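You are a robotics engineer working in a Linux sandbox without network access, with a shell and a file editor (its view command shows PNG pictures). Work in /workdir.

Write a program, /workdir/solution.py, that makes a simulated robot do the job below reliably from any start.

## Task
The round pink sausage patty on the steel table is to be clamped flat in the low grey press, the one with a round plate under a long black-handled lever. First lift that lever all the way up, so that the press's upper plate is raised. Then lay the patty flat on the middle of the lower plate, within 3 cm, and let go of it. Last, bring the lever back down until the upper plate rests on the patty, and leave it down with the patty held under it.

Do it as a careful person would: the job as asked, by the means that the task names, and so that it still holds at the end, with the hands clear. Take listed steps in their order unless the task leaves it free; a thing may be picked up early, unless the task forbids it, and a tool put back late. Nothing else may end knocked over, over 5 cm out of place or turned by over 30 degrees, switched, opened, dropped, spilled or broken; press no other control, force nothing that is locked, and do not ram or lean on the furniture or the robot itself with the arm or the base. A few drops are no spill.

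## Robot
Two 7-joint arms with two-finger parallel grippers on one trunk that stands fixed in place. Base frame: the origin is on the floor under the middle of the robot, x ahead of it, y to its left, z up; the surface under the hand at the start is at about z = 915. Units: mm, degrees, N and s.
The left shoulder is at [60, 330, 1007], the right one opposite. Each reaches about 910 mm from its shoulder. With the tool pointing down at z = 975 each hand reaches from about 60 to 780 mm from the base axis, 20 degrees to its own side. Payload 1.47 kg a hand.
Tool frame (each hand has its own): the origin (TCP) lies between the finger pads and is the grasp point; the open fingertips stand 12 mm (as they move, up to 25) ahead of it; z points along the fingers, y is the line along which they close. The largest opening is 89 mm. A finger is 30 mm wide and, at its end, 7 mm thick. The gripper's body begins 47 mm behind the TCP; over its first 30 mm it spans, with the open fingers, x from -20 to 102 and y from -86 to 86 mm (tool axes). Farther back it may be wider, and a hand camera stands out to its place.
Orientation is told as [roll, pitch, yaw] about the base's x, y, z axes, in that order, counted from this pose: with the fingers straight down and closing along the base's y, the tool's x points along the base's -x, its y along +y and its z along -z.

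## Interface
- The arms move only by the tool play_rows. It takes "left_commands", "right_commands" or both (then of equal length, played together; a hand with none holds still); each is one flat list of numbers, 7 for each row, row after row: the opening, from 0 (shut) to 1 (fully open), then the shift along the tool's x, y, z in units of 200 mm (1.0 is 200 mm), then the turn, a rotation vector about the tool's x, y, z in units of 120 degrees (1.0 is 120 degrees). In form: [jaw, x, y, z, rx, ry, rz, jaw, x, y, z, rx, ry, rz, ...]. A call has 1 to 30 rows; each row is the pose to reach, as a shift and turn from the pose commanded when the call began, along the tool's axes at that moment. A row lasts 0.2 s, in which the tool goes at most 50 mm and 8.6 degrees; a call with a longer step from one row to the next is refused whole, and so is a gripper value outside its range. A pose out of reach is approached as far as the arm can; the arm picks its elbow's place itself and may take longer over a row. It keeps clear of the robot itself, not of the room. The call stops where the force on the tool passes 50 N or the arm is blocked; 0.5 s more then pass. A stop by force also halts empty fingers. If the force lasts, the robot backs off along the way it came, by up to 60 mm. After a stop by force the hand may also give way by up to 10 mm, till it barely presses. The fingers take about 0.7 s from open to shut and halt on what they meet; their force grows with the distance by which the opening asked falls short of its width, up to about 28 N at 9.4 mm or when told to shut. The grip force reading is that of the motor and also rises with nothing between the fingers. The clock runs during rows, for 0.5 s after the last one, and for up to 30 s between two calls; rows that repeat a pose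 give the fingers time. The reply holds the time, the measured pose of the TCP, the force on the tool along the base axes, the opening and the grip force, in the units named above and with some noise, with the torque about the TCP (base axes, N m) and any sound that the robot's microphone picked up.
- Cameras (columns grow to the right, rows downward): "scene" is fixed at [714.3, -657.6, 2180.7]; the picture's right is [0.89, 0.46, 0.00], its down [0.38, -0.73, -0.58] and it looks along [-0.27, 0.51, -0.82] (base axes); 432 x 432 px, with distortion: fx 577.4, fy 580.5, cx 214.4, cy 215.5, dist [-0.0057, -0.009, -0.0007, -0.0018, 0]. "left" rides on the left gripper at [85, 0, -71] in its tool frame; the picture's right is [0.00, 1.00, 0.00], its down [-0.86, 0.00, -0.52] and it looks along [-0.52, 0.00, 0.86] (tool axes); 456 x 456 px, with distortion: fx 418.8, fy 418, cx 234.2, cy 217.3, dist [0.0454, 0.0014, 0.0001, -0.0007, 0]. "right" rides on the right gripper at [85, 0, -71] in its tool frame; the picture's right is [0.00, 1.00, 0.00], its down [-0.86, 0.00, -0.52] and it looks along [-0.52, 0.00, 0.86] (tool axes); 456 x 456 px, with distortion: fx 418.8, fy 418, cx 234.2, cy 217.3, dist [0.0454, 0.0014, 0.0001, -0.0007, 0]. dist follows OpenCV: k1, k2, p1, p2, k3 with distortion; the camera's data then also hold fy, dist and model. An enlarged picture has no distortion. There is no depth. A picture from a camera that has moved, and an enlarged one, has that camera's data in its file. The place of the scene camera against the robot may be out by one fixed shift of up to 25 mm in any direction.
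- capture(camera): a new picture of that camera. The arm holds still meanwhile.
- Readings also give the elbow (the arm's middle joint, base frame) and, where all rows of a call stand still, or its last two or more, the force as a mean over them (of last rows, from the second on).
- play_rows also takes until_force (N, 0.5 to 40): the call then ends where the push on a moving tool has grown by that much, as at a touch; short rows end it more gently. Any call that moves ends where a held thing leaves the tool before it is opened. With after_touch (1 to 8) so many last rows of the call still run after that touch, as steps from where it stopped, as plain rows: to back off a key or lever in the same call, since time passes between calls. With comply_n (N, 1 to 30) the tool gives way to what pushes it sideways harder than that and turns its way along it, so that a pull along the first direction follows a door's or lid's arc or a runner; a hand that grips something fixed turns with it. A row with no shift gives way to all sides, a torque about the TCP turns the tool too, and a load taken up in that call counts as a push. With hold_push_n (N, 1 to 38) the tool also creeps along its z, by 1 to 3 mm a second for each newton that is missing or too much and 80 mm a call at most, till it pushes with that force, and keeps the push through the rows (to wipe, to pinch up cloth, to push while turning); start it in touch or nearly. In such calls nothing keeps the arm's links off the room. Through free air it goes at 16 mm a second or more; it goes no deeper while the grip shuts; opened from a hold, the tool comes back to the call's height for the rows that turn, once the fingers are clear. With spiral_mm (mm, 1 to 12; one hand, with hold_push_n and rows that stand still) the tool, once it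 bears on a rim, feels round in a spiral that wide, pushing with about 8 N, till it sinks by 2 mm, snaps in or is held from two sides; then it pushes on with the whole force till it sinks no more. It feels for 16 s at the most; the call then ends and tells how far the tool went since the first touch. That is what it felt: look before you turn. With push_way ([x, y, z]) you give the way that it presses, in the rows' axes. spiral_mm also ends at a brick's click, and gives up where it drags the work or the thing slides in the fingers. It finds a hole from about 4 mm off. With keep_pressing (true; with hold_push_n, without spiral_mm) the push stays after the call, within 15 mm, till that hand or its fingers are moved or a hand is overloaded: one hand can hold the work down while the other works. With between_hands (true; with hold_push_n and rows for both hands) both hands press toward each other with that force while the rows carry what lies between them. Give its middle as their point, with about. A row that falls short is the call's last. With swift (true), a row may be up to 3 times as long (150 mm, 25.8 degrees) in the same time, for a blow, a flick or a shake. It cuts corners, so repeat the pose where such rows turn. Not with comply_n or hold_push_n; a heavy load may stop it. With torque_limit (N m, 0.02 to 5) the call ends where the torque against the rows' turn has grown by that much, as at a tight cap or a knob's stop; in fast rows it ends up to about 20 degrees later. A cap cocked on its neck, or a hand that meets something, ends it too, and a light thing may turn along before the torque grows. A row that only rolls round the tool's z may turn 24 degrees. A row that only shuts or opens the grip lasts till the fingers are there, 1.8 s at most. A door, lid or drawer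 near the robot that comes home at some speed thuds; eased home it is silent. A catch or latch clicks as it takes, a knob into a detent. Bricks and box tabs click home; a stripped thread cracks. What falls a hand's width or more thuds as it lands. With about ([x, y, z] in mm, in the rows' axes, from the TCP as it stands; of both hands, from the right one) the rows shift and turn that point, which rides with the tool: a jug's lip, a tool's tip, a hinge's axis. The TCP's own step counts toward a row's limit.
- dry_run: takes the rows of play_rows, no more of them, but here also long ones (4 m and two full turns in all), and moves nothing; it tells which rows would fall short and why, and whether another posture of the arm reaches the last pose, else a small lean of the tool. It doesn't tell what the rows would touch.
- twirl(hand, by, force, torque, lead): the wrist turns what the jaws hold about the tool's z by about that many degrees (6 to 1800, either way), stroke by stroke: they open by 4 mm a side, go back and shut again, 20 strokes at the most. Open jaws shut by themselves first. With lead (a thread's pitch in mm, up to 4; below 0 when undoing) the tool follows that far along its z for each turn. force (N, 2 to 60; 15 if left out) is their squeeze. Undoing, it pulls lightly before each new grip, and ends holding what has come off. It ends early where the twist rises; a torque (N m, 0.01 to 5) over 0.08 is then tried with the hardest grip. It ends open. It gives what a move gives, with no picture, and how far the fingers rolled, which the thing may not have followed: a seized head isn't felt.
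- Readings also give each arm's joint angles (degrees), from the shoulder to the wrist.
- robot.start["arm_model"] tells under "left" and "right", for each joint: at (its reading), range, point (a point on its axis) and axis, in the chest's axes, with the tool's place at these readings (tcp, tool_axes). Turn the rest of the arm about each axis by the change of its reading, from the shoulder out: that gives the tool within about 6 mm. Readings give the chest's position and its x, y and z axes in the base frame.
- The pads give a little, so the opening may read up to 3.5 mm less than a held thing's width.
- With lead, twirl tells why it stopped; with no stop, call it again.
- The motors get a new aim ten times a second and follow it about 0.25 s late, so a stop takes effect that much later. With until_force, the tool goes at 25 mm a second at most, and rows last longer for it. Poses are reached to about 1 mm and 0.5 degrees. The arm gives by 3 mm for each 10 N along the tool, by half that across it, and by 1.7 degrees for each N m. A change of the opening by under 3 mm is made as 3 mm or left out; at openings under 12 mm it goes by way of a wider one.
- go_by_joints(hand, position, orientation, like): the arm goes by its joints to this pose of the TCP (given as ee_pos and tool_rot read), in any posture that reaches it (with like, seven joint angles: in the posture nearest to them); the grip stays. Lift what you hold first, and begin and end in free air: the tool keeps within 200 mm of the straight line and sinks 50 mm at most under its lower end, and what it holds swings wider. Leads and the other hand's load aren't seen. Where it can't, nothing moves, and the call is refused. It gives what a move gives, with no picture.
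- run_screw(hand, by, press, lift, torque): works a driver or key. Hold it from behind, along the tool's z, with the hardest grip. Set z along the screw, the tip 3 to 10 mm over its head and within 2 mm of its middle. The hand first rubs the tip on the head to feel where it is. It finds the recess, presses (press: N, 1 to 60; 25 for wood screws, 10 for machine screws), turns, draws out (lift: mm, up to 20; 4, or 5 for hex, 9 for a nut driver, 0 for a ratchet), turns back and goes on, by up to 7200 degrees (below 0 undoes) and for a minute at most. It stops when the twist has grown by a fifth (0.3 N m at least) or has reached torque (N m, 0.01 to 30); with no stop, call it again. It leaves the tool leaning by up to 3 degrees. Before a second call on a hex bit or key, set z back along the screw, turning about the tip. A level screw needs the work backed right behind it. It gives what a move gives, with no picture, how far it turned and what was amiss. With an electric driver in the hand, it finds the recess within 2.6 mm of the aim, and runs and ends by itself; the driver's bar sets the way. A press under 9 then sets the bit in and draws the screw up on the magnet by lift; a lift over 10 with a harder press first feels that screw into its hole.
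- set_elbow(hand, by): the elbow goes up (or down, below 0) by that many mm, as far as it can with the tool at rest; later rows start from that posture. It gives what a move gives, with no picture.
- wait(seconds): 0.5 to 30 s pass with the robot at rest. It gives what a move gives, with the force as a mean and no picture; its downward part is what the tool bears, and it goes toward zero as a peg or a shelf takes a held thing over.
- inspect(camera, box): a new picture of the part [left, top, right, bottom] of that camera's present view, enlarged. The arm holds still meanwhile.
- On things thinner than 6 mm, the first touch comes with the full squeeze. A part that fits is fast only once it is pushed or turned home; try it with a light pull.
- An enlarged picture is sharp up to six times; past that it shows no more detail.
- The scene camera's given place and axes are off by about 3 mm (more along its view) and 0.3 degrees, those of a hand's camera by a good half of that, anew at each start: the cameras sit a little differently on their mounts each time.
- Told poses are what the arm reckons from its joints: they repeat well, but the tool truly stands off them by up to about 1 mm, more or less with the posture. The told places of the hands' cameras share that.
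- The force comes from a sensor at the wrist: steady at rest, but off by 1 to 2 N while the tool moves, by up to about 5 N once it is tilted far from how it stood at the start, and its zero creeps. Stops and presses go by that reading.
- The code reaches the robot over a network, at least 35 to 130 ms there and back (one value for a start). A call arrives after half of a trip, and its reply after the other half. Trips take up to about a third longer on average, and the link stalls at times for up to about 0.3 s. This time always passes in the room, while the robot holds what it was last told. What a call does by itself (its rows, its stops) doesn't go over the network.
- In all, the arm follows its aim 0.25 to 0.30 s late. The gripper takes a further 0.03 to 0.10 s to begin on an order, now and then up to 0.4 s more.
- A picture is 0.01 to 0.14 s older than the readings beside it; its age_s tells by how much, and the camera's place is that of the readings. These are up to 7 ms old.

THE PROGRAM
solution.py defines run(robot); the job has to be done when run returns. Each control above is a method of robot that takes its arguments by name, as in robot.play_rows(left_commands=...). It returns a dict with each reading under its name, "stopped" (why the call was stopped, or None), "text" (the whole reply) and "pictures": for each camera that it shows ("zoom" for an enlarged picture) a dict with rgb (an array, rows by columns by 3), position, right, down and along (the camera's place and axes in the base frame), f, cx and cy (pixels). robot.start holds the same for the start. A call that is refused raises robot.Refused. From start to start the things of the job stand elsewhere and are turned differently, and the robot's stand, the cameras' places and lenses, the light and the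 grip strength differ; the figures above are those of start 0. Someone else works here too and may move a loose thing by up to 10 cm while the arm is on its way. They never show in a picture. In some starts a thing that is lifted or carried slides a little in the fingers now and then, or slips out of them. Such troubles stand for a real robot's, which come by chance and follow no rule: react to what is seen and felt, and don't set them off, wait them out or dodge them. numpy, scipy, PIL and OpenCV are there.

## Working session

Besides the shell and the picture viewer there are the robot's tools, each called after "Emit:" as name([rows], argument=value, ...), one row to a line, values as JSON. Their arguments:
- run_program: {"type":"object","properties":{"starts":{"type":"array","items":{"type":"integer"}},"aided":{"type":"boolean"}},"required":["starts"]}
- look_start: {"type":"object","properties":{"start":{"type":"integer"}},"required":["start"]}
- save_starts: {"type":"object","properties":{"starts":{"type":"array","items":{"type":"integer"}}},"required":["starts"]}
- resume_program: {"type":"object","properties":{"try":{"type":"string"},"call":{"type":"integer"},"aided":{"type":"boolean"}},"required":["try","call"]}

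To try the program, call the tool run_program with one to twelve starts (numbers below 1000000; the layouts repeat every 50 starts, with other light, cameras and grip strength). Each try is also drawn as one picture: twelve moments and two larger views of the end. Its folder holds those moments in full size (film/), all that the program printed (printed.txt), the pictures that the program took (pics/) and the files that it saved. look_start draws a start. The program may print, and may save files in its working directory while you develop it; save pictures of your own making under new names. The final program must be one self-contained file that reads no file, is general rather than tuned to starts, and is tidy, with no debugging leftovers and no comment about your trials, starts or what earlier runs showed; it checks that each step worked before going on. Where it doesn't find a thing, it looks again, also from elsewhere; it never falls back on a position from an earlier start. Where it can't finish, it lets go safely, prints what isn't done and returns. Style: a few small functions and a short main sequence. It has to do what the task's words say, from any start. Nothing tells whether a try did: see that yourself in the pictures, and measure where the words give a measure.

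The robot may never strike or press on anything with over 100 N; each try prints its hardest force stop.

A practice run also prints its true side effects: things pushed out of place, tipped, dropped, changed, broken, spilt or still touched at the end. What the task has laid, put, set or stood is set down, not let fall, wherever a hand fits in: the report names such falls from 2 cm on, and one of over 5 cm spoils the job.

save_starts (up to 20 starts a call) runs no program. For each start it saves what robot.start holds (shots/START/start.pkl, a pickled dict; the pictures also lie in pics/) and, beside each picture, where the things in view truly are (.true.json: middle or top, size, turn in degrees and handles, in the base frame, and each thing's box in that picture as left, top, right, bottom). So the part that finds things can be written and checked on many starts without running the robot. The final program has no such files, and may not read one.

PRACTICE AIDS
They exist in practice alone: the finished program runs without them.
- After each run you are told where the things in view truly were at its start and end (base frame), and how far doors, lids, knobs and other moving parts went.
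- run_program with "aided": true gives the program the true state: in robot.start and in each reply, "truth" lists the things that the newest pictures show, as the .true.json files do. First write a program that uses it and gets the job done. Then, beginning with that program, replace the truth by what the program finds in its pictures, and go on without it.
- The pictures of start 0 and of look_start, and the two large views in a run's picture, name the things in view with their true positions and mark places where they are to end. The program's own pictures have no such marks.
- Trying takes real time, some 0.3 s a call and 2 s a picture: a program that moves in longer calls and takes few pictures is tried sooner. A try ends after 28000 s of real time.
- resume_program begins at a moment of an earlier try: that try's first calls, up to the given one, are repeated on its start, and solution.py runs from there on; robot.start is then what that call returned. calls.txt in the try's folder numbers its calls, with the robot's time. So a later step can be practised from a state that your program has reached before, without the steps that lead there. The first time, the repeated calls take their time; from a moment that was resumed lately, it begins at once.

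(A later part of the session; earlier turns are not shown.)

View /workdir/runs/030_start52/film.png

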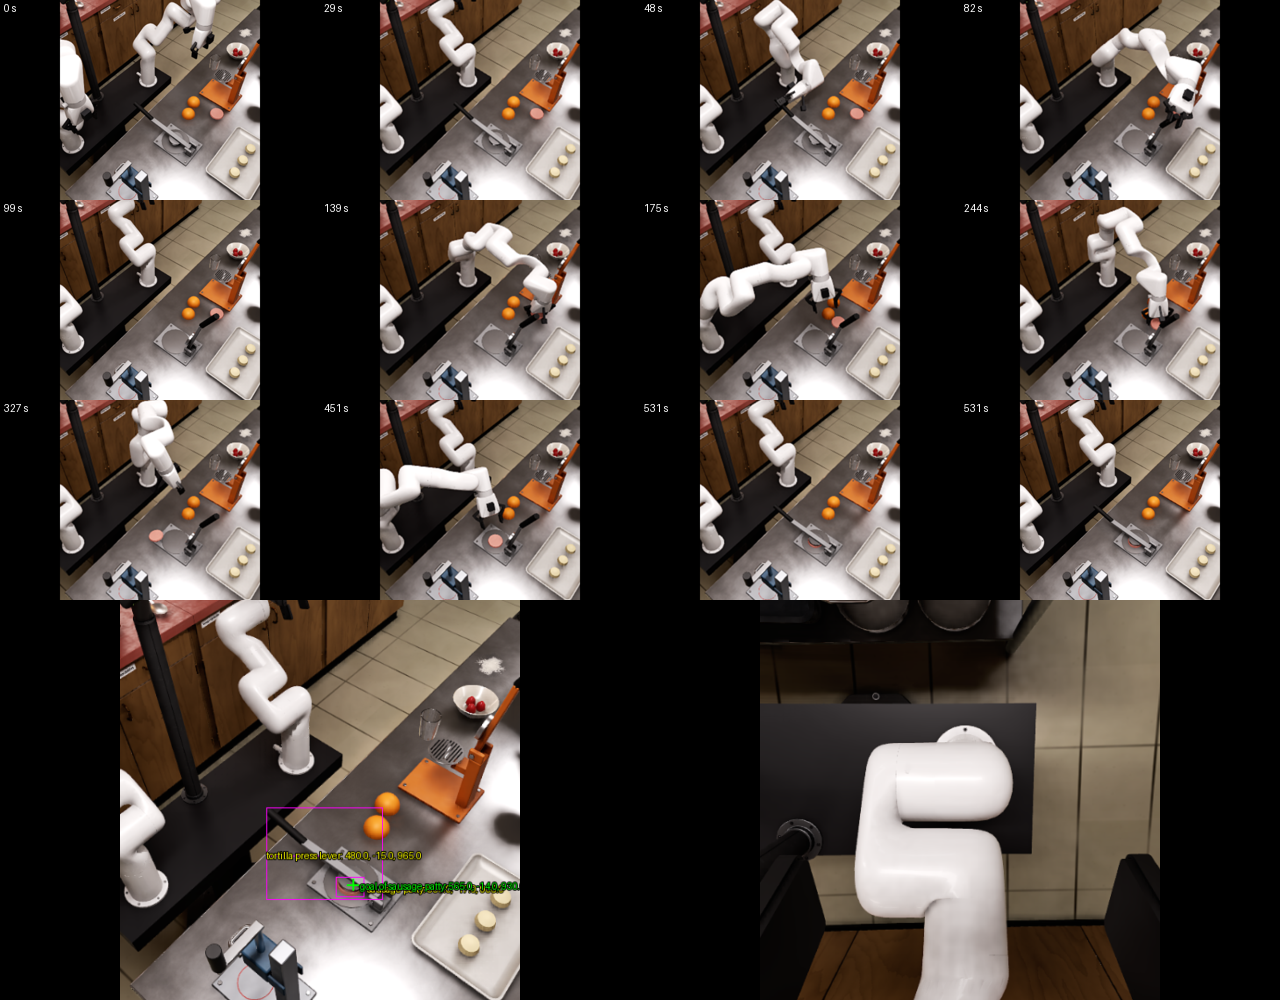

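```bash
cd /workdir && cat build.sh && ./build.sh final && wc solution.py && sed -n 1,330p solution.py
```

```text
#!/bin/sh
cd /workdir; cat src/a_model.py src/b_vision.py src/c_plan.py src/d_move.py src/e_job.py > solution.py
[ "$1" = final ] || cat dev/log.py >> solution.py
python3 -c "import ast;ast.parse(open('solution.py').read())"
 1198  7672 59699 solution.py
"""Raise the press's lever, lay the patty on the lower plate and clamp it there.

Lengths are in mm and angles in degrees. The press's own frame has its origin on the floor
under the hinge: u runs toward the handle, v along the hinge and z up.
"""
from collections import namedtuple

import cv2
import numpy as np
from scipy.ndimage import map_coordinates
from scipy.spatial.transform import Rotation

HANDS = ("left", "right")
OTHER = {"left": "right", "right": "left"}
TOOL_DOWN = np.diag([-1.0, 1.0, -1.0])
UP = np.array([0.0, 0.0, 1.0])
CAMERA_PLACE = np.array([85.0, 0.0, -71.0])
CAMERA_AXES = np.array([[0, 1, 0], [-0.857, 0, -0.516], [-0.516, 0, 0.857]])
JAW_OPEN, JAW_PATTY, JAW_CLEAR, JAW_BAR, JAW_CAGE = 89.0, 71.5, 56.0, 42.0, 30.0
PAD_MIDDLE, LEAN_IN = 6.0, 22.0
PARKED = np.array([0.0, -55.0, 0.0, 80.0, 0.0, 135.0, 0.0])

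TABLE, BASE_TOP, TABLE_FRONT = 915.0, 925.0, 320.0
WORK_MIDDLE = np.array([520.0, 0.0, TABLE])
PLATE, PLATE_RADIUS, NEAR_ENOUGH = np.array([80.0, 0.0, 930.0]), 72.0, 20.0
HINGE = np.array([0.0, 0.0, 962.0])
LEVER_REST, LEVER_UP, LEVER_ON_PATTY, LEVER_EMPTY = 5.0, 100.0, 1.0, -2.0
LEAST_FRICTION, HINGE_FRICTION, BEARING_TORQUE = 600.0, 9000.0, 2000.0
BAR_END, HANDLE_BEND, HANDLE_LENGTH, HANDLE_RADIUS = 233.0, 13.0, 130.0, 11.8
AT_HANDLE, AT_BAR, SHARED_SWING = (28.0, 100.0), (-110.0, -20.0), 35.0
PATTY_RADIUS, PATTY_HEIGHT, TAPER, FRUIT_RADIUS = 38.5, 13.0, 0.095, 37.0
RELAYS = [(u, v, TABLE) for u, v in ((-70, 170), (60, -140), (30, 165), (-65, -150), (200, -140), (200, 150))]
LOOKOUTS = [(u, v, TABLE) for u, v in
            ((20, -200), (-130, -380), (220, -170), (180, 130), (-100, 130), (240, -450), (-230, -120))]

rng = np.random.default_rng(0)


class Trouble(Exception):
    """A step that could not be done."""


# ---------------------------------------------------------------- shapes

def turn(axis, degrees):
    """Rotation matrices about "x", "y" or "z", one for each angle."""
    angles = np.asarray(degrees, float)
    vectors = np.radians(angles).reshape(-1, 1) * np.eye(3)["xyz".index(axis)]
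    return Rotation.from_rotvec(vectors).as_matrix().reshape(angles.shape + (3, 3))


def spin(rotation):
    """The rotation vector of a rotation matrix."""
    return Rotation.from_matrix(rotation).as_rotvec(degrees=True)


def unit(vectors):
    return vectors / np.linalg.norm(vectors, axis=-1, keepdims=True)


def block(u, v, z):
    """A solid is its middle, half sizes, slope and rounding; this one spans three ranges."""
    low, high = np.transpose([u, v, z])
    return (*(low + high) / 2, *(high - low) / 2, 0, 0)


def rod(a, b, radius, half_width=0):
    """A rounded solid from a to b, which have the same v."""
    along = np.subtract(b, a)
    slope = np.arctan2(along[2], along[0])
    return (*np.add(a, b) / 2, np.linalg.norm(along) / 2, half_width, 0, slope, radius)


BASES = [block((-42, 171), (v - 75, v + 75), (TABLE, BASE_TOP)) for v in (0, -420, 341)]
TABLE_TOP = [block((-385, TABLE_FRONT), (-1500, 640), (700, TABLE))]
BENCH = [
    # the press's hinge
    block((-32, 16), (-33, 33), (925, 979)),
    # the citrus press
    block((-28, 28), (-452, -388), (925, 1152)),
    block((28, 142), (-470, -370), (1035, 1086)),
    rod((12, -420, 1175), (-2, -420, 1245), 14, 26),
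    rod((0, -420, 1132), (-45, -420, 1375), 15),
    rod((-45, -420, 1375), (-95, -420, 1490), 17),
    # the can opener
    block((-30, 10), (320, 362), (925, 1255)),
    block((-35, 122), (303, 378), (1105, 1172)),
    block((35, 66), (312, 450), (1172, 1345)),
    # the tray, the tins, the glass, and the appliances past the citrus press
    block((-356, -120), (-285, 45), (915, 940)),
    block((-275, -205), (-235, -5), (940, 958)),
    block((-308, -228), (265, 441), (915, 1030)),
    block((180, 260), (-630, -550), (915, 1002)),
    block((-385, -290), (-1500, -450), (915, 1050)),
    block((-290, 0), (-1500, -600), (915, 1400)),
    block((0, 320), (-1500, -640), (915, 1000)),
]


def on_lever(angle, along, above=0.0, v=0.0):
    """The place, in the press's frame, of a point that rides on the lever."""
    c, s = np.cos(np.radians(angle)), np.sin(np.radians(angle))
    parts = np.broadcast_arrays(along * c - above * s, v, along * s + above * c)
    return HINGE + np.stack(parts, -1)


def on_handle(angle, along):
    """A point on the lever's axis, counted from the start of its handle."""
    bend = np.radians(HANDLE_BEND) * (along > 0)
    return on_lever(angle, BAR_END + along * np.cos(bend), along * np.sin(bend))


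def lever_solids(angle):
    return [rod(HINGE, on_handle(angle, 0), 13, 3),
            rod(on_handle(angle, 0), on_handle(angle, HANDLE_LENGTH - 6), HANDLE_RADIUS),
            rod(on_lever(angle, 47, -14), on_lever(angle, 113, -14), 8, 33)]


def distance(points, solids):
    """How far each point is from the nearest solid, up to 120 mm."""
    u, v, z = points.reshape(-1, 3).T.astype(np.float32, order="C")
    low, high = np.array([[w.min(), w.max()] for w in (u, v, z)]).T
    nearest = np.full(len(u), 120, np.float32)
    for solid in np.array(solids, np.float32):
        middle, half, slope, rounding = solid[:3], solid[3:6], solid[6], solid[7]
        span = (np.linalg.norm(half) if slope else half) + rounding + 120
        if (middle - span > high).any() or (middle + span < low).any():
            continue
        du, dv, dz = u - middle[0], v - middle[1], z - middle[2]
        if slope:
            du, dz = du * np.cos(slope) + dz * np.sin(slope), dz * np.cos(slope) - du * np.sin(slope)
        out = [np.maximum(np.abs(d) - h, 0) for d, h in zip((du, dv, dz), half)]
        nearest = np.minimum(nearest, np.sqrt(out[0] ** 2 + out[1] ** 2 + out[2] ** 2) - rounding)
    return nearest.reshape(points.shape[:-1])


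def rest_height(places):
    """How high a patty's middle lies there: on the table, a base or the lower plate, or across an edge."""
    off_base = distance(places * [1, 1, 0] + TABLE * UP, BASES)
    off_plate = np.linalg.norm((places - PLATE)[..., :2], axis=-1) - PLATE_RADIUS
    return np.maximum(np.interp(off_base, [15, PATTY_RADIUS], [BASE_TOP, TABLE]),
                      np.interp(off_plate, [15, PATTY_RADIUS], [PLATE[2], TABLE]))


class Press:
    """Where the press stands, and what is known to lie around it."""

    def __init__(self, x, y, yaw):
        self.stand = np.array([x, y, yaw])
        self.origin, self.axes = np.array([x, y, 0.0]), turn("z", yaw)
        self.angle, self.friction = LEVER_REST, HINGE_FRICTION
        self.fruit, self.patty, self.vain_pinches, self.doubt = [], None, [], 0

    def to_base(self, points):
        return self.origin + np.asarray(points) @ self.axes.T

    def to_own(self, points):
        return (np.asarray(points) - self.origin) @ self.axes

    def solids(self, angle=None):
        fruit = [rod(p, p, FRUIT_RADIUS + 2) for p in map(self.to_own, self.fruit)]
        patty = [] if self.patty is None else [(*self.to_own(self.patty), *[PATTY_RADIUS] * 2, PATTY_HEIGHT, 0, 0)]
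        return BENCH + fruit + patty + lever_solids(self.angle if angle is None else angle)


# ---------------------------------------------------------------- the robot's body

# link, place from the shoulder with all joints at zero (y counts outward), radius
ARM_BALLS = np.array([
    (0, 0, 0, -200, 58), (0, 0, 0, -110, 58), (1, 0, 0, -20, 62), (2, 0, -78, 10, 52),
    (2, 0, -72, 100, 52), (2, 0, 0, 130, 52), (2, 0, 0, 190, 52), (3, 25, 0, 245, 56),
    (3, 52, 0, 293, 58), (4, 45, 62, 300, 52), (4, 0, 55, 375, 52), (4, -25, 0, 410, 50),
    (5, -25, 0, 475, 48), (5, -25, 15, 535, 52), (5, -25, 35, 590, 52), (5, -25, 30, 635, 56),
    (6, -35, -10, 635, 50), (6, -70, 0, 635, 48), (6, -101, 0, 612, 42), (6, -101, 0, 665, 42)], float)
BALL_KILOS, HAND_KILOS = {5: 1.9, 8: 1.6, 11: 1.7, 14: 1.3, 19: 1.3}, 1.1
GRAVITY = -9.81 * UP
JOINT_TORQUES = 1000 * np.array([48.5, 48.5, 29, 29, 29, 19, 19])
FINGER_BALLS = 14


def fingertip(opening):
    """How far the fingertips stand ahead of the TCP."""
    return np.sqrt(55 ** 2 - (opening / 2 - 9) ** 2) - 30


def hand_balls(opening):
    """Balls that cover the gripper, fingers first: place, radius and the gap each should keep."""
    half, tip = opening / 2, fingertip(opening)
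    fingers = [(x, half + 3.5, max(tip, fingertip(JAW_PATTY)) - 4.5, 4.5, 7) for x in (-11, 0, 11)]
    fingers += [(x, half + 7, tip - back, 8.5, 7) for x in (-7.5, 7.5) for back in (17, 31)]
    body = [(0, half + out, tip - back, 13, 15) for out, back in ((14, 47), (26, 62), (36, 76))]
    body += [(0, 28, -68, 26, 18), (0, 22, -100, 33, 18), (0, 12, -135, 39, 18)]
    middle = [(0, 0, -68, 24, 18), (0, 0, -170, 48, 20), (-42, 0, -93, 22, 15),
              (-42, 0, -110, 22, 15), (93, 0, -82, 21, 18), (65, 0, -105, 12, 18)]
    mirror = np.array([1, -1, 1, 1, 1])
    return np.vstack([fingers, fingers * mirror, body, body * mirror, middle])


def carried(points, place, axes):
    """Points of the tool's frame in the base frame, for many poses at once."""
    return place[..., None, :] + points @ np.swapaxes(axes, -1, -2)


class Arm:
    """Kinematics of one arm, for many postures at once."""

    def __init__(self, start, hand):
        model = start["arm_model"][hand]
        chest, origin = np.array(start["chest axes"]), np.array(start["chest position"])
        self.at, self.limits = np.array(model["at"]), np.array(model["range"]).T
        self.points = np.array(model["point"]) @ chest + origin
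        self.axes = unit(np.array(model["axis"]) @ chest)
        self.tcp = np.array(model["tcp"]) @ chest + origin
        self.tool = Rotation.from_matrix((np.array(model["tool_axes"]) @ chest).T).as_matrix()
        self.shoulder = self.points[0]
        self.link = ARM_BALLS[:, 0].astype(int)
        upright = self.shoulder + ARM_BALLS[:, 1:4] * [1, np.sign(self.shoulder[1]), 1]
        turns, shifts = (part[0, self.link] for part in self.links(np.zeros((1, 7))))
        self.ball_places = np.einsum("bji,bj->bi", turns, upright - shifts)

    def links(self, q):
        """Each link's turn and shift from where it was at the start."""
        turns, shifts = [np.tile(np.eye(3), (len(q), 1, 1))], [np.zeros((len(q), 3))]
        for point, axis, angle in zip(self.points, self.axes, np.radians(q - self.at).T):
            cross, angle = np.cross(np.eye(3), axis), angle[:, None, None]
            joint = np.eye(3) + np.sin(angle) * cross + (1 - np.cos(angle)) * (cross @ cross)
            turns.append(turns[-1] @ joint)
            shifts.append(shifts[-1] + (turns[-2] - turns[-1]) @ point)
        return np.stack(turns, 1), np.stack(shifts, 1)

    def pose(self, q):
        """The tool's place and axes, and the places of the balls that cover the arm."""
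        turns, shifts = self.links(q)
        balls = np.einsum("nbij,bj->nbi", turns[:, self.link], self.ball_places) + shifts[:, self.link]
        return turns[:, 7] @ self.tcp + shifts[:, 7], turns[:, 7] @ self.tool, balls

    def joints(self, q):
        """The tool's place and axes, and each joint's place and axis."""
        turns, shifts = self.links(q)
        points = np.einsum("njab,jb->nja", turns[:, :7], self.points) + shifts[:, :7]
        spins = np.einsum("njab,jb->nja", turns[:, :7], self.axes)
        return turns[:, 7] @ self.tcp + shifts[:, 7], turns[:, 7] @ self.tool, points, spins

    def strength(self, q, force):
        """How many times a force on the tool the joints could bear, on top of the arm's own weight."""
        tcp, tool, points, spins = self.joints(q)

        def torques(at, push, link=7):
            return (np.cross(at[:, None] - points, push[..., None, :]) * spins).sum(2) * (np.arange(7) < link)

        balls = self.pose(q)[2]
        weight = torques(tcp - 110 * tool[..., 2], HAND_KILOS * GRAVITY)
        weight += sum(torques(balls[:, i], kilos * GRAVITY, self.link[i]) for i, kilos in BALL_KILOS.items())
        load = torques(tcp, force)
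        return ((JOINT_TORQUES - weight * np.sign(load)) / np.maximum(np.abs(load), 1)).min(1)

    def solve(self, q, place, axes, rounds):
        """Postures that reach the poses with the least joint motion from q, and how far they miss."""
        for _ in range(rounds):
            tcp, tool, points, spins = self.joints(q)
            effect = np.concatenate([np.cross(spins, tcp[:, None] - points) / 300, spins], 2)
            error = np.c_[(place - tcp) / 300, np.cross(tool, axes, axis=1).sum(2) / 2]
            weight = np.swapaxes(effect, 1, 2) @ effect + 1e-3 * np.eye(6)
            step = np.degrees(effect @ np.linalg.solve(weight, error[..., None]))[..., 0]
            q = np.clip(q + step / np.maximum(1, np.abs(step).max(1, keepdims=True) / 30), *self.limits)
        return q, np.linalg.norm(place - tcp, axis=1) + 100 * np.linalg.norm(tool - axes, axis=(1, 2))

    def spare_reach(self, place, axes):
        """How much farther the wrist could be stretched at these poses."""
        offset = place - 247 * axes[..., 2] - self.shoulder
        along = (offset * axes[..., 2]).sum(-1)
        across = np.sqrt(np.maximum((offset ** 2).sum(-1) - along ** 2, 0))
        return 646 - np.hypot(along, across - 76)


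class Space:
    """What one arm has to keep clear of. Room is 1 where all gaps are as wide as wanted, 0 at a touch."""

    def __init__(self, press, arm, other, other_q, opening, least_gap=0.0):
        self.press, self.arm, self.hand = press, arm, hand_balls(opening)
        self.gaps = np.maximum(self.hand[:, 4], least_gap)
        self.graze = np.outer(self.gaps < 10, 6 * UP)
        place, axes, balls = other.pose(other_q[None])
        hand = carried(np.array([[0, 0, -40], [0, 0, -130], [80, 0, -85]]), place, axes)
        places = press.to_own(np.r_[balls[0], hand[0]])
        self.robot = [rod(p, p, r) for p, r in zip(places, np.r_[ARM_BALLS[:, 4], 90, 65, 35])]
        self.robot += [rod(*press.to_own([[0, 0, 700], [0, 0, 1600]]), 32),
                       rod(*press.to_own([[0, 0, 1660], [0, 0, 1900]]), 130)]

    def hand_room(self, place, axes, angle=None):
        balls = self.press.to_own(carried(self.hand[:, :3], place, axes))
        above = balls[..., 2:] - self.hand[:, 3:4] > BASE_TOP + 1
        gaps = np.minimum.reduce([distance(balls + self.graze, TABLE_TOP), distance(balls + self.graze * above, BASES),
                                  distance(balls, self.press.solids(angle) + self.robot)])
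        return ((gaps - self.hand[:, 3]) / self.gaps).min(1)

    def arm_room(self, q, angle=None):
        place, axes, balls = self.arm.pose(q)
        moving, radius = balls[:, 3:], ARM_BALLS[3:, 4]
        gaps = distance(self.press.to_own(moving), self.press.solids(angle) + self.robot + BASES + TABLE_TOP)
        x, y, z = np.moveaxis(moving, -1, 0)
        gaps = np.minimum.reduce([gaps, x + 330, 780 - np.abs(y), z - 760]) - radius
        body = self.hand[FINGER_BALLS - 1:]
        apart = np.linalg.norm(carried(body[:, :3], place, axes)[:, :, None] - balls[:, None, :14], axis=3)
        own = (apart - body[:, 3, None] - ARM_BALLS[:14, 4]).min((1, 2))
        return np.minimum(gaps.min(1), own) / 40


# ---------------------------------------------------------------- seeing

def project(picture, points):
    """Row and column at which a picture shows points of the base frame."""
    frame = np.array([picture["right"], picture["down"], picture["along"]])
    x, y, depth = np.moveaxis((points - picture["position"]) @ frame.T, -1, 0)
    x, y = x / np.maximum(depth, 1), y / np.maximum(depth, 1)
    k1, k2, p1, p2 = picture.get("dist", np.zeros(4))[:4]
    square = np.minimum(x * x + y * y, 1)
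    gain = 1 + (k1 + k2 * square) * square + 2 * (p1 * y + p2 * x)
    return np.array([picture["cy"] + picture.get("fy", picture["f"]) * (y * gain + p1 * square),
                     picture["cx"] + picture["f"] * (x * gain + p2 * square)])


def sample(image, pixels):
    return map_coordinates(image, pixels, order=1)


def blur(image, picture, place, size):
    """The image smoothed over a length that is measured at the given place."""
    pixels = size * picture["f"] / np.linalg.norm(place - picture["position"])
    return cv2.GaussianBlur(image, (0, 0), max(pixels, 0.7))
```

```bash
cd /workdir && sed -n 330,760p solution.py
```

```text
    return cv2.GaussianBlur(image, (0, 0), max(pixels, 0.7))


def brightness(picture):
    return np.log(picture["rgb"].max(2).astype(np.float32) + 20)


def pinkness(picture):
    red, green, blue = np.moveaxis(picture["rgb"].astype(np.float32), 2, 0)
    usual = np.interp(red, [40, 140, 230, 255], [22, 60, 60, 36])
    pink = (red - green - 0.8 * (green - blue)) / usual
    not_brown = (blue + 14 - 0.42 * red) / 6
    return ((pink - 0.2) / 0.6).clip(0, 1) * not_brown.clip(0, 1)


def orangeness(picture):
    red, green, blue = np.moveaxis(picture["rgb"].astype(np.float32), 2, 0)
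    return ((red - blue) / (red + 40) / 0.3 - 1).clip(0, 1) * (green > blue)


def grid(*ranges):
    return np.stack(np.meshgrid(*ranges, indexing="ij"), -1).reshape(-1, len(ranges))


def ring(radius, count):
    return turn("z", np.arange(count) * 360 / count) @ [radius, 0, 0]


def posed(stands, points):
    """Points of the press's frame in the base frame, for rows of the press's x, y and yaw."""
    return carried(points, stands * [1, 1, 0], turn("z", stands[:, 2]))


def edge_match(picture, image, places, ways):
    """How well the image's edges run along the given ways at these places."""
    pixels = project(picture, places)
    along = project(picture, places + unit(ways)) - pixels
    along /= np.maximum(np.hypot(*along), 1e-6)
    slope = [sample(part, pixels) for part in np.gradient(image)]
    across = np.abs(slope[0] * along[1] - slope[1] * along[0])
    lengthwise = np.abs(slope[0] * along[0] + slope[1] * along[1])
    return (np.sqrt(across) - np.sqrt(lengthwise)).mean(-1)


def rod_match(picture, image, axis):
    """How well the image shows both sides of a part of the lever, given as points on its axis."""
    way = axis[..., -1:, :] - axis[..., :1, :]
    across = HANDLE_RADIUS * unit(np.cross(way, axis - picture["position"]))
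    return edge_match(picture, image, np.concatenate([axis + across, axis - across], -2), way)


def lever_axes(angle):
    return on_lever(angle, np.linspace(50, 220, 8)), on_handle(angle, np.linspace(10, 120, 8))


def press_match(picture, image, stands):
    """How well the image shows the closed press at each stand; every part of it has to show."""
    corners = np.array([[-41, -74.5, 0], [169, -74.5, 0], [169, 74.5, 0], [-41, 74.5, 0]]) + BASE_TOP * UP
    sides = np.roll(corners, 1, 0) - corners
    outline = (corners + np.linspace(0.07, 0.93, 8)[:, None, None] * sides).reshape(-1, 3)
    rim, turned = ring(PLATE_RADIUS, 24), stands * [0, 0, 1]
    parts = [edge_match(picture, image, posed(stands, outline), posed(turned, np.tile(sides, (8, 1)))),
             edge_match(picture, image, posed(stands, PLATE + rim), posed(turned, np.cross(UP, rim)))]
    parts += [rod_match(picture, image, posed(stands, axis)) for axis in lever_axes(LEVER_REST)]
    return np.sqrt(np.maximum(parts, 0)).mean(0) ** 2


def press_guesses(picture):
    """Stands at which a dark handle would lie at the end of a brighter bar."""
    handle = on_handle(LEVER_REST, np.array([65, 15, 115]))
    bar = on_lever(LEVER_REST, np.array([218, 170, 120, 60]), 8)
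    image = blur(brightness(picture), picture, WORK_MIDDLE, 3)
    spots = grid(np.arange(50, 1150, 6), np.arange(-600, 600, 6), [handle[0, 2]])
    level = sample(image, project(picture, spots))
    spots = spots[(level > 0) & (level < np.percentile(level[level > 0], 45))]
    found = []
    for yaw in np.arange(0, 360, 1.5):
        shifts = (np.r_[handle, bar] - handle[0]) @ turn("z", yaw).T
        level = sample(image, project(picture, spots[:, None] + shifts))
        contrast = np.minimum(np.median(level[:, 3:], 1) - level[:, :3].max(1), level[:, 3] - level[:, 1])
        hinges = spots[(contrast > 0.65) & (level.min(1) > 0), :2] - turn("z", yaw)[:2, 0] * handle[0, 0]
        hinges = hinges[(hinges[:, 0] > 250) & (np.hypot(*hinges.T) < 950)]
        found.append(np.c_[hinges, np.full(len(hinges), yaw)])
    return np.concatenate(found)


def fit_press(picture, stands):
    """The press that matches best at or near the given stands, or None if it doesn't show."""
    if not len(stands):
        return None
    for size in (4, 4, 2.5, 2.5, 1.5, 1, 1):
        image = blur(brightness(picture), picture, WORK_MIDDLE, size)
        batches = np.array_split(stands, len(stands) // 2000 + 1)
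        match = np.concatenate([press_match(picture, image, batch) for batch in batches])
        best = stands[np.argsort(-match)[:12]]
        steps = rng.normal(0, 0.6 * size, (480, 3)) * [1, 1, 0.3]
        steps[:, :2] -= 120 * np.radians(steps[:, 2:]) * turn("z", best[0, 2])[:2, 1]
        stands = np.r_[best, np.tile(best, (40, 1)) + steps]
    return Press(*best[0]) if match.max() > 0.13 else None


def lever_angle(picture, press):
    """The angle at which a picture shows the lever's sides and the start of its dark handle, or None."""
    angles = np.arange(-4, 108, 0.5)[:, None]
    image = blur(brightness(picture), picture, WORK_MIDDLE, 2.5)
    bar, handle, seam = map(press.to_base, (*lever_axes(angles), on_handle(angles, np.array([8, -4]))))
    light, dark, step = (sample(image, project(picture, part)) for part in (bar, handle, seam))
    match = (rod_match(picture, image, bar) + rod_match(picture, image, handle)) * (1 + np.diff(step)[:, 0].clip(0, 1))
    match *= (np.median(light, 1) > np.median(dark, 1)) & (np.median(dark, 1) > 0)
    return angles[match.argmax(), 0] if match.max() > 0.25 else None


def disc_steps(picture, image, centres, radius, height, width, axes=np.eye(3)[None]):
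    """How far the image steps down along the outline of a tapered disc that stands at each centre.

    On the near side the step may lie past the disc's mirror image in the steel."""
    out, up = carried(ring(1, 36), np.zeros(3), axes), axes[:, None, :, 2]
    sight = picture["position"] - centres[:, None]
    facing = (((sight * out).sum(2) - radius) * height / (sight * up).sum(2) / (TAPER * radius))[..., None]
    foot, to_top = centres[:, None] + radius * out, height * up - TAPER * radius * out
    rim = foot + to_top * (facing < -1)
    mirrored = rim + to_top * [1, 1, -1] * (facing > 1)
    deep, inner, outer, past = (sample(image, project(picture, places + d * out))
                                for places, d in ((rim, -14), (rim, -width), (rim, width), (mirrored, width)))
    return (np.minimum(inner, deep + 0.15) - (outer + past) / 2).clip(0.05, 0.7)


def find_disc(picture, image, centres, radius, height):
    """The best place for a disc, at or near the given centres, and the share of its outline that shows."""
    fill = sample(blur(image, picture, centres.mean(0), 15), project(picture, centres))
    centres = centres[fill >= min(0.1, fill.max())]
    for width in (5, 3, 2, 2):
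        smooth = blur(image, picture, centres.mean(0), width / 2)
        best = centres[disc_steps(picture, smooth, centres, radius, height, width).sum(1).argmax()]
        centres = best + grid(*[np.linspace(-1, 1, 13) * width] * 2, [0])
    return best, (disc_steps(picture, smooth, best[None], radius, height, 4) > 0.3).mean()


def on_bench(press, near=WORK_MIDDLE, within=1000):
    """Places on the table, and on the press's base and lower plate, at which a thing may lie."""
    own = grid(np.arange(-370, TABLE_FRONT, 4), np.arange(-640, 640, 4), [TABLE])
    own[:, 2] = rest_height(own)
    places = press.to_base(own)
    return places[(places[:, 0] < 950) & (np.linalg.norm(places - near, axis=1) < within)]


def apart_from(places, spots, gap):
    for spot in spots:
        places = places[np.linalg.norm(places - spot, axis=1) > gap]
    return places


def find_leaning(picture, image, near):
    """The place under the middle of a patty that leans on something, and the share of its outline that shows."""
    best = np.r_[near[:2], 0, 0]
    for width in (9, 9, 7, 5, 4, 3, 3):
        tries = best + rng.normal(0, 1.5 * width, (800, 4)) * rng.random((800, 1))
        axes = turn("x", tries[:, 2].clip(-50, 50)) @ turn("y", tries[:, 3].clip(-50, 50))
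        centres = np.c_[tries[:, :2], TABLE + PATTY_RADIUS * np.hypot(*axes[:, :2, 2].T)]
        smooth = blur(image, picture, near, width / 2)
        steps = disc_steps(picture, smooth, centres, PATTY_RADIUS, PATTY_HEIGHT, width, axes)
        pick = steps.sum(1).argmax()
        best = tries[pick]
    return np.r_[best[:2], near[2]], (steps[pick] > 0.3).mean()


def find_patty(picture, places, least=0.5):
    """The middle of the patty's underside, if the picture shows it at or near one of the places."""
    image = pinkness(picture)
    place, shown = find_disc(picture, image, places, PATTY_RADIUS, PATTY_HEIGHT)
    if 0.3 < shown < 0.8:
        under, whole = find_leaning(picture, image, place)
        if whole > 0.9:
            return under
    return place if shown >= least else None


def note_fruit(picture, press):
    """Enter the orange halves among the press's surroundings, as far as the picture shows them."""
    places, image = on_bench(press), orangeness(picture)
    for _ in range(3):
        place, shown = find_disc(picture, image, places, FRUIT_RADIUS, FRUIT_RADIUS / 3)
        places = apart_from(places, [place], 1.8 * FRUIT_RADIUS)
        sight = place + np.arange(5, 700, 10)[:, None] * unit(picture["position"] - place)
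        if shown > 0.5 and distance(press.to_own(sight), BENCH + BASES).min() > 4:
            press.fruit = [old for old in press.fruit if np.linalg.norm(old - place) > FRUIT_RADIUS] + [place]


# ---------------------------------------------------------------- planning

# A task turns rows of choices (numbers from 0 to 1) into ways: tool poses, the force on the tool at
# each of them, the room that only the task can judge, a cost, and the lever's angle at each pose.
Task = namedtuple("Task", "ways size opening least_gap", defaults=[0.0])
Ways = namedtuple("Ways", "places axes forces room cost angles")
Plan = namedtuple("Plan", "score room hand opening choice q places axes")
Move = namedtuple("Move", "task goal plan")
# where a hand may take the lever, from which of its sides (0 is that of +v), and the torque that it needs
Hold = namedtuple("Hold", "stretch sides torque", defaults=[AT_HANDLE, (0, 1), HINGE_FRICTION])
# the stages of a way
HOVER, NEAR, GRASP, LIFTED, OVER, RELEASE = 0, 1, 2, 3, 11, 12
HOPELESS, LEAST_ROOM = -0.6, 0.15
# ever harder searches, each with the room that makes the next one needless
EFFORTS = ((1, 0.9), (4, 0.7), (6, 0.55), (6, 0.4), (6, 0.0))


def between(low, high, share):
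    return low + (high - low) * share


def screen(space, ways):
    """The ways, with the room that the gripper and the arm's length leave on each."""
    reach = space.arm.spare_reach(ways.places, ways.axes).min(1)
    room = np.minimum(ways.room, reach / np.where(reach > 0, 20, 60)).clip(max=1)
    for k, angle in enumerate(ways.angles):
        live = np.flatnonzero(room > HOPELESS)
        if len(live):
            room[live] = np.minimum(room[live], space.hand_room(ways.places[live, k], ways.axes[live, k], angle))
    return ways._replace(room=room)


def rate(space, ways, q, rounds):
    """Follow each way from the posture nearest to q: the least room on it, and its first posture."""
    arm, room = space.arm, ways.room.copy()
    first = arm.solve(q, ways.places[:, 0], ways.axes[:, 0], rounds)[0]
    q = first.copy()
    for k, angle in enumerate(ways.angles):
        live = np.flatnonzero(room > HOPELESS)
        if not len(live):
            break
        solved, miss = arm.solve(q[live], ways.places[live, k], ways.axes[live, k], 5)
        jump = np.abs(solved - q[live]).max(1)
        spare = np.minimum(solved - arm.limits[0], arm.limits[1] - solved).min(1)
        strength = np.interp(arm.strength(solved, ways.forces[live, k]), [0.35, 1, 1.4], [0, 0.92, 1])
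        room[live] = np.minimum.reduce([room[live], space.arm_room(solved, angle), (spare - 10) / 14,
                                        (4 - miss) / 2, (60 - jump) / 20, strength])
        q[live] = solved
    return room, first


def merit(room, cost):
    return np.minimum(room, room / (1 + cost))


def search(hand, space, task, q_now, effort):
    """The best way found for one hand: random choices first, then choices near the best ones."""
    choices, seeds, found = rng.random((4000 * effort, task.size)), None, []
    for spread in np.geomspace(0.14, 0.015, 4 * effort):
        ways = screen(space, task.ways(choices))
        order = np.argsort(rng.random(len(choices)) * 0.3 - merit(ways.room, ways.cost))
        picks = np.repeat(order[:100 * effort], 5) if seeds is None else order[:250]
        q = rng.uniform([-80, -50, -70, 40, -120, 0, -150], [80, 50, 70, 140, 120, 140, 150], (len(picks), 7))
        if seeds is not None:
            q = seeds[picks] + rng.normal(0, 5 + 120 * spread, q.shape)
        tried = Ways(*(part[picks] for part in ways[:-1]), ways.angles)
        room, q = rate(space, tried, q, 18 if seeds is None else 8)
        score = merit(room, tried.cost + np.abs(q - q_now).sum(1) / 4000)
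        found += [Plan(score[i], room[i], hand, task.opening, choices[picks[i]], q[i], tried.places[i], tried.axes[i])
                  for i in np.argsort(-score)[:8]]
        found = sorted(found, key=lambda plan: -plan.score)[:8]
        if found[0].room <= HOPELESS:
            break
        choices = np.repeat([plan.choice for plan in found], 50, 0)
        choices = (choices + rng.normal(0, spread, choices.shape) * rng.exponential(1, choices.shape)).clip(0, 1)
        seeds = np.repeat([plan.q for plan in found], 50, 0)
    return found[0]


def joint_route(space, q_from, q_to, straight):
    """Corner postures of a short and free path between two postures, or None."""
    def rooms(q):
        place, axes, _ = space.arm.pose(q)
        return np.minimum(space.hand_room(place, axes), space.arm_room(q)), place

    shares = np.linspace(0, 3, 46)
    blend = np.maximum(0, 1 - np.abs(shares[:, None] - np.arange(4)))
    ends = rooms(np.array([q_from, q_to]))[0]
    wanted = np.minimum(1.3, np.minimum(ends[0] + 1.5 * shares, ends[1] + 1.5 * (3 - shares)) - 0.15)
    best = np.linspace(q_from, q_to, 4)[None]
    if not straight:
        best[0, 1:3] += rng.normal(0, 15, (2, 7))
    for spread in (0, 15, 35, 20, 50, 25, 15, 35, 10, 15, 6, 10, 4):
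        routes = np.tile(best, (12 if spread else 1, 1, 1))
        routes[len(best):, 1:3] += rng.normal(0, spread, (len(routes) - len(best), 2, 7))
        routes[:, 1:3] = routes[:, 1:3].clip(space.arm.limits[0] + 12, space.arm.limits[1] - 12)
        room, place = rooms((blend @ routes).reshape(-1, 7))
        room, place = room.reshape(len(routes), -1), place.reshape(len(routes), -1, 3)
        short = np.maximum(wanted - room, 0)
        length = np.linalg.norm(np.diff(place, axis=1), axis=2).sum(1) + np.abs(np.diff(routes, axis=1)).sum((1, 2))
        order = np.argsort((short + 4 * short ** 2).sum(1) + length / 1000)
        best = routes[order[:8]]
        if not spread and not short.any():
            break
    return best[0] if (room[order[0]] >= np.minimum(wanted, 0.5) - 0.1).all() else None


def split_route(corners):
    """Postures along a route, near enough to each other for the arm to keep to it."""
    return np.concatenate([np.linspace(a, b, int(np.abs(b - a).max() / 35) + 2)[1:]
                           for a, b in zip(corners, corners[1:])])


def view_task(press, target):
    """Ways to point a hand's camera at a place from above."""
    def ways(choices):
        heading, lean, roll, far = choices.T
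        camera = turn("z", 360 * heading) @ turn("y", 40 * lean) @ turn("z", 360 * roll) @ TOOL_DOWN
        axes = camera @ Rotation.from_matrix(CAMERA_AXES).as_matrix()
        places = target - between(360, 460, far)[:, None] * camera[:, :, 2] - axes @ CAMERA_PLACE
        cost = 0.3 * lean + 0.1 * far
        return Ways(places[:, None], axes[:, None], 0 * places[:, None], np.ones_like(cost), cost, [press.angle])
    return Task(ways, 4, JAW_OPEN, 45 + press.doubt)


def cage_poses(press, choices, angles, hold=Hold()):
    """Tool poses with one finger on each face of the lever, at these angles of it."""
    side, flip, along, slant_a, slant_b, roll_a, roll_b = choices.T[..., None]
    side, along, shares = between(*hold.sides, side), between(*hold.stretch, along), angles / LEVER_UP
    slope = angles + HANDLE_BEND * (along > 0)
    slant = between(-60, 60, between(slant_a, slant_b, shares))
    roll = between(-32, 32, between(roll_a, roll_b, shares))
    crosswise = turn("x", 90 + 180 * (side > 0.5)) @ turn("z", 180 * (flip > 0.5))
    axes = press.axes @ turn("y", -slope) @ turn("x", roll) @ turn("z", slant) @ crosswise
    return press.to_base(on_handle(angles, along)) - PAD_MIDDLE * axes[..., 2], axes


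def lever_task(press, goal, hold=Hold()):
    """Ways to come up to the lever, swing it to the goal angle and leave it."""
    angles = between(press.angle, goal, np.r_[0, 0, np.linspace(0, 1, 11), 1, 1])
    back = np.r_[90, 45, np.zeros(11), 45, 90]

    def ways(choices):
        places, axes = cage_poses(press, choices, angles, hold)
        rolls = (2 * choices[:, 5:7] - 1) ** 2
        slants = (2 * choices[:, 3:5] - 1) ** 2
        cost = 0.5 * (1 - choices[:, 2]) + 0.2 * rolls.sum(1) + 0.08 * slants.sum(1)
        onward = np.cross(places - press.to_base(HINGE), press.axes[:, 1]) * np.sign(goal - press.angle)
        forces = -hold.torque * onward / (onward ** 2).sum(2, keepdims=True) * (back == 0)[:, None]
        return Ways(places - back[:, None] * axes[..., 2], axes, forces, np.ones_like(cost), cost, angles)
    return Task(ways, 7, JAW_CLEAR)


def helper_task(press, plan):
    """Ways for a second hand to take the bar from the other side, clear of the first, and raise it along with it."""
    hold = Hold(AT_BAR, [float(plan.choice[0] < 0.5)] * 2, 0.4 * HINGE_FRICTION)
    alone = lever_task(press, press.angle + SHARED_SWING, hold)
    first, second = hand_balls(JAW_CAGE), hand_balls(JAW_BAR)

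    def ways(choices):
        found = alone.ways(choices)
        places, axes = cage_poses(press, plan.choice[None], found.angles)
        for k in (GRASP, RELEASE):
            balls = [rod(p, p, r) for p, r in zip(carried(first[:, :3], places[0, k], axes[0, k]), first[:, 3])]
            gaps = distance(carried(second[:, :3], found.places[:, k], found.axes[:, k]), balls) - second[:, 3]
            found = found._replace(room=np.minimum(found.room, gaps.min(1) / 6))
        return found
    return Task(ways, alone.size, JAW_BAR)


# at each stage of moving the patty: how far along its track it is, and how far the hand stands off
SHARES = np.r_[0, 0, 0, np.linspace(0, 1, 9), 1, 1, 1]
STAND_OFF = np.r_[85, 35, np.zeros(11), 40, 85]


def on_patty(track, tilt, yaws, opening):
    """Tool poses that come up to a track of the patty, follow it with the fingertips just over it, and leave."""
    lean = np.radians(np.maximum(np.abs(tilt), 0.01))
    toward, tilted = np.where(tilt < 0, -1.0, 1.0), turn("y", tilt) @ TOOL_DOWN
    overlap = (np.minimum(9 / np.tan(lean), 30 * np.cos(lean)) - 9 * np.tan(lean)) / 2
    corner = np.stack([-15 * toward, 0 * tilt, np.full_like(tilt, fingertip(opening))], -1)
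    offset = np.outer(toward * overlap, [1, 0, 0]) + 2 * UP - np.einsum("nij,nj->ni", tilted, corner)
    heading = turn("z", yaws)
    axes = heading @ tilted[:, None]
    return track + np.einsum("ntij,nj->nti", heading, offset) - STAND_OFF[:, None] * axes[..., 2], axes


def judge_track(press, track):
    """The room for the patty on each track, and a cost for passing over things that it could slip onto."""
    own = press.to_own(track[:, LIFTED + 1:OVER])
    rim = own[:, :, None] + ring(PATTY_RADIUS - 6, 12) + 6 * UP
    gap = np.minimum(distance(rim, press.solids()).min(2) - 6, TABLE_FRONT - 15 - own[..., 0])
    overhang = 1 - distance(own * [1, 1, 0] + BASE_TOP * UP, press.solids()) / (PATTY_RADIUS + 5)
    return gap.min(1) / 8, 4 * overhang.clip(0).mean(1)


def judge_pinch(press, patty, closing):
    """Less room along a line on which the fingers have come up empty, and a cost for closing along a slope."""
    sides = press.to_own([patty - 25 * closing, patty + 25 * closing])
    lean = max(0, 1 - distance(press.to_own(patty), press.solids()) / PATTY_RADIUS)
    left, right = rest_height(sides) - lean * distance(sides, press.solids())
    repeats = sum(1 + (np.abs(closing @ line) > 0.97) for place, line in press.vain_pinches
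                  if np.linalg.norm(place - patty) < 12)
    return 0.65 ** repeats, np.abs(left - right) / 5


def carry_task(press, patty, goal):
    """Ways to pinch the patty by its rim, carry it flat and low to the goal or just beside it, and leave it."""
    def ways(choices):
        tilt, yaw, swing, high, bow_x, bow_y, aside, side = choices.T
        tilt, swing = between(-52, 52, tilt), between(-130, 130, swing)
        bow = np.c_[between(-170, 170, bow_x), between(-170, 170, bow_y), 0 * high]
        aside = np.maximum(2 * aside - 1, 0)
        end = goal + 14 * aside[:, None] * turn("z", 360 * side)[:, :, 0]
        track = between(patty, end[:, None], SHARES[:, None]) + bow[:, None] * (4 * SHARES * (1 - SHARES))[:, None]
        track[:, LIFTED:OVER + 1, 2] = TABLE + between(27, 45, high)[:, None]
        places, axes = on_patty(track, tilt, between(-200, 200, yaw)[:, None] + np.outer(swing, SHARES), JAW_PATTY)
        room, cost = judge_track(press, track)
        pinch_room, pinch_cost = judge_pinch(press, patty, axes[:, GRASP, :, 1])
        cost += pinch_cost + 0.12 * high + 0.3 * aside
        cost += 0.4 * (tilt / 50) ** 2 + 0.1 * (swing / 130) ** 2 + np.linalg.norm(bow, axis=1) / 1500
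        return Ways(places, axes, 0 * places, np.minimum(room, pinch_room), cost, [press.angle] * len(SHARES))
    return Task(ways, 8, JAW_OPEN)


def slide_task(press, patty, goal):
    """Ways to set the fingertips on the patty and draw it along the table to the goal."""
    def ways(choices):
        tilt, yaws = between(-52, 52, choices[:, 0]), between(-200, 200, choices[:, 1:]) + 0 * SHARES
        track = between(patty, goal, SHARES[:, None]) + (PATTY_HEIGHT - 5) * UP
        places, axes = on_patty(track, tilt, yaws, JAW_CAGE)
        return Ways(places, axes, 0 * places, np.ones_like(tilt), 0.3 * (tilt / 50) ** 2, [press.angle] * len(SHARES))
    return Task(ways, 2, JAW_CAGE)


def slide_spots(press, patty):
    """Spots on the table to which the patty can slide freely, the most open ones first."""
    spots = np.r_[patty[:2], TABLE] + np.r_[ring(70, 12), ring(130, 12)]
    own = press.to_own(np.linspace(patty, spots, 9)) * [1, 1, 0] + BASE_TOP * UP
    gaps = np.minimum([distance(own, press.solids()), distance(own, BASES)], PATTY_RADIUS + 8)
    free = (gaps > gaps[:, :1] - 2).all((0, 1)) & (gaps[:, -1] > PATTY_RADIUS).all(0)
    free &= own[-1, :, 0] < TABLE_FRONT - 70
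    cost = np.linalg.norm(spots - WORK_MIDDLE, axis=1) / 6 - distance(own[-1] + 80 * UP, press.solids())
```

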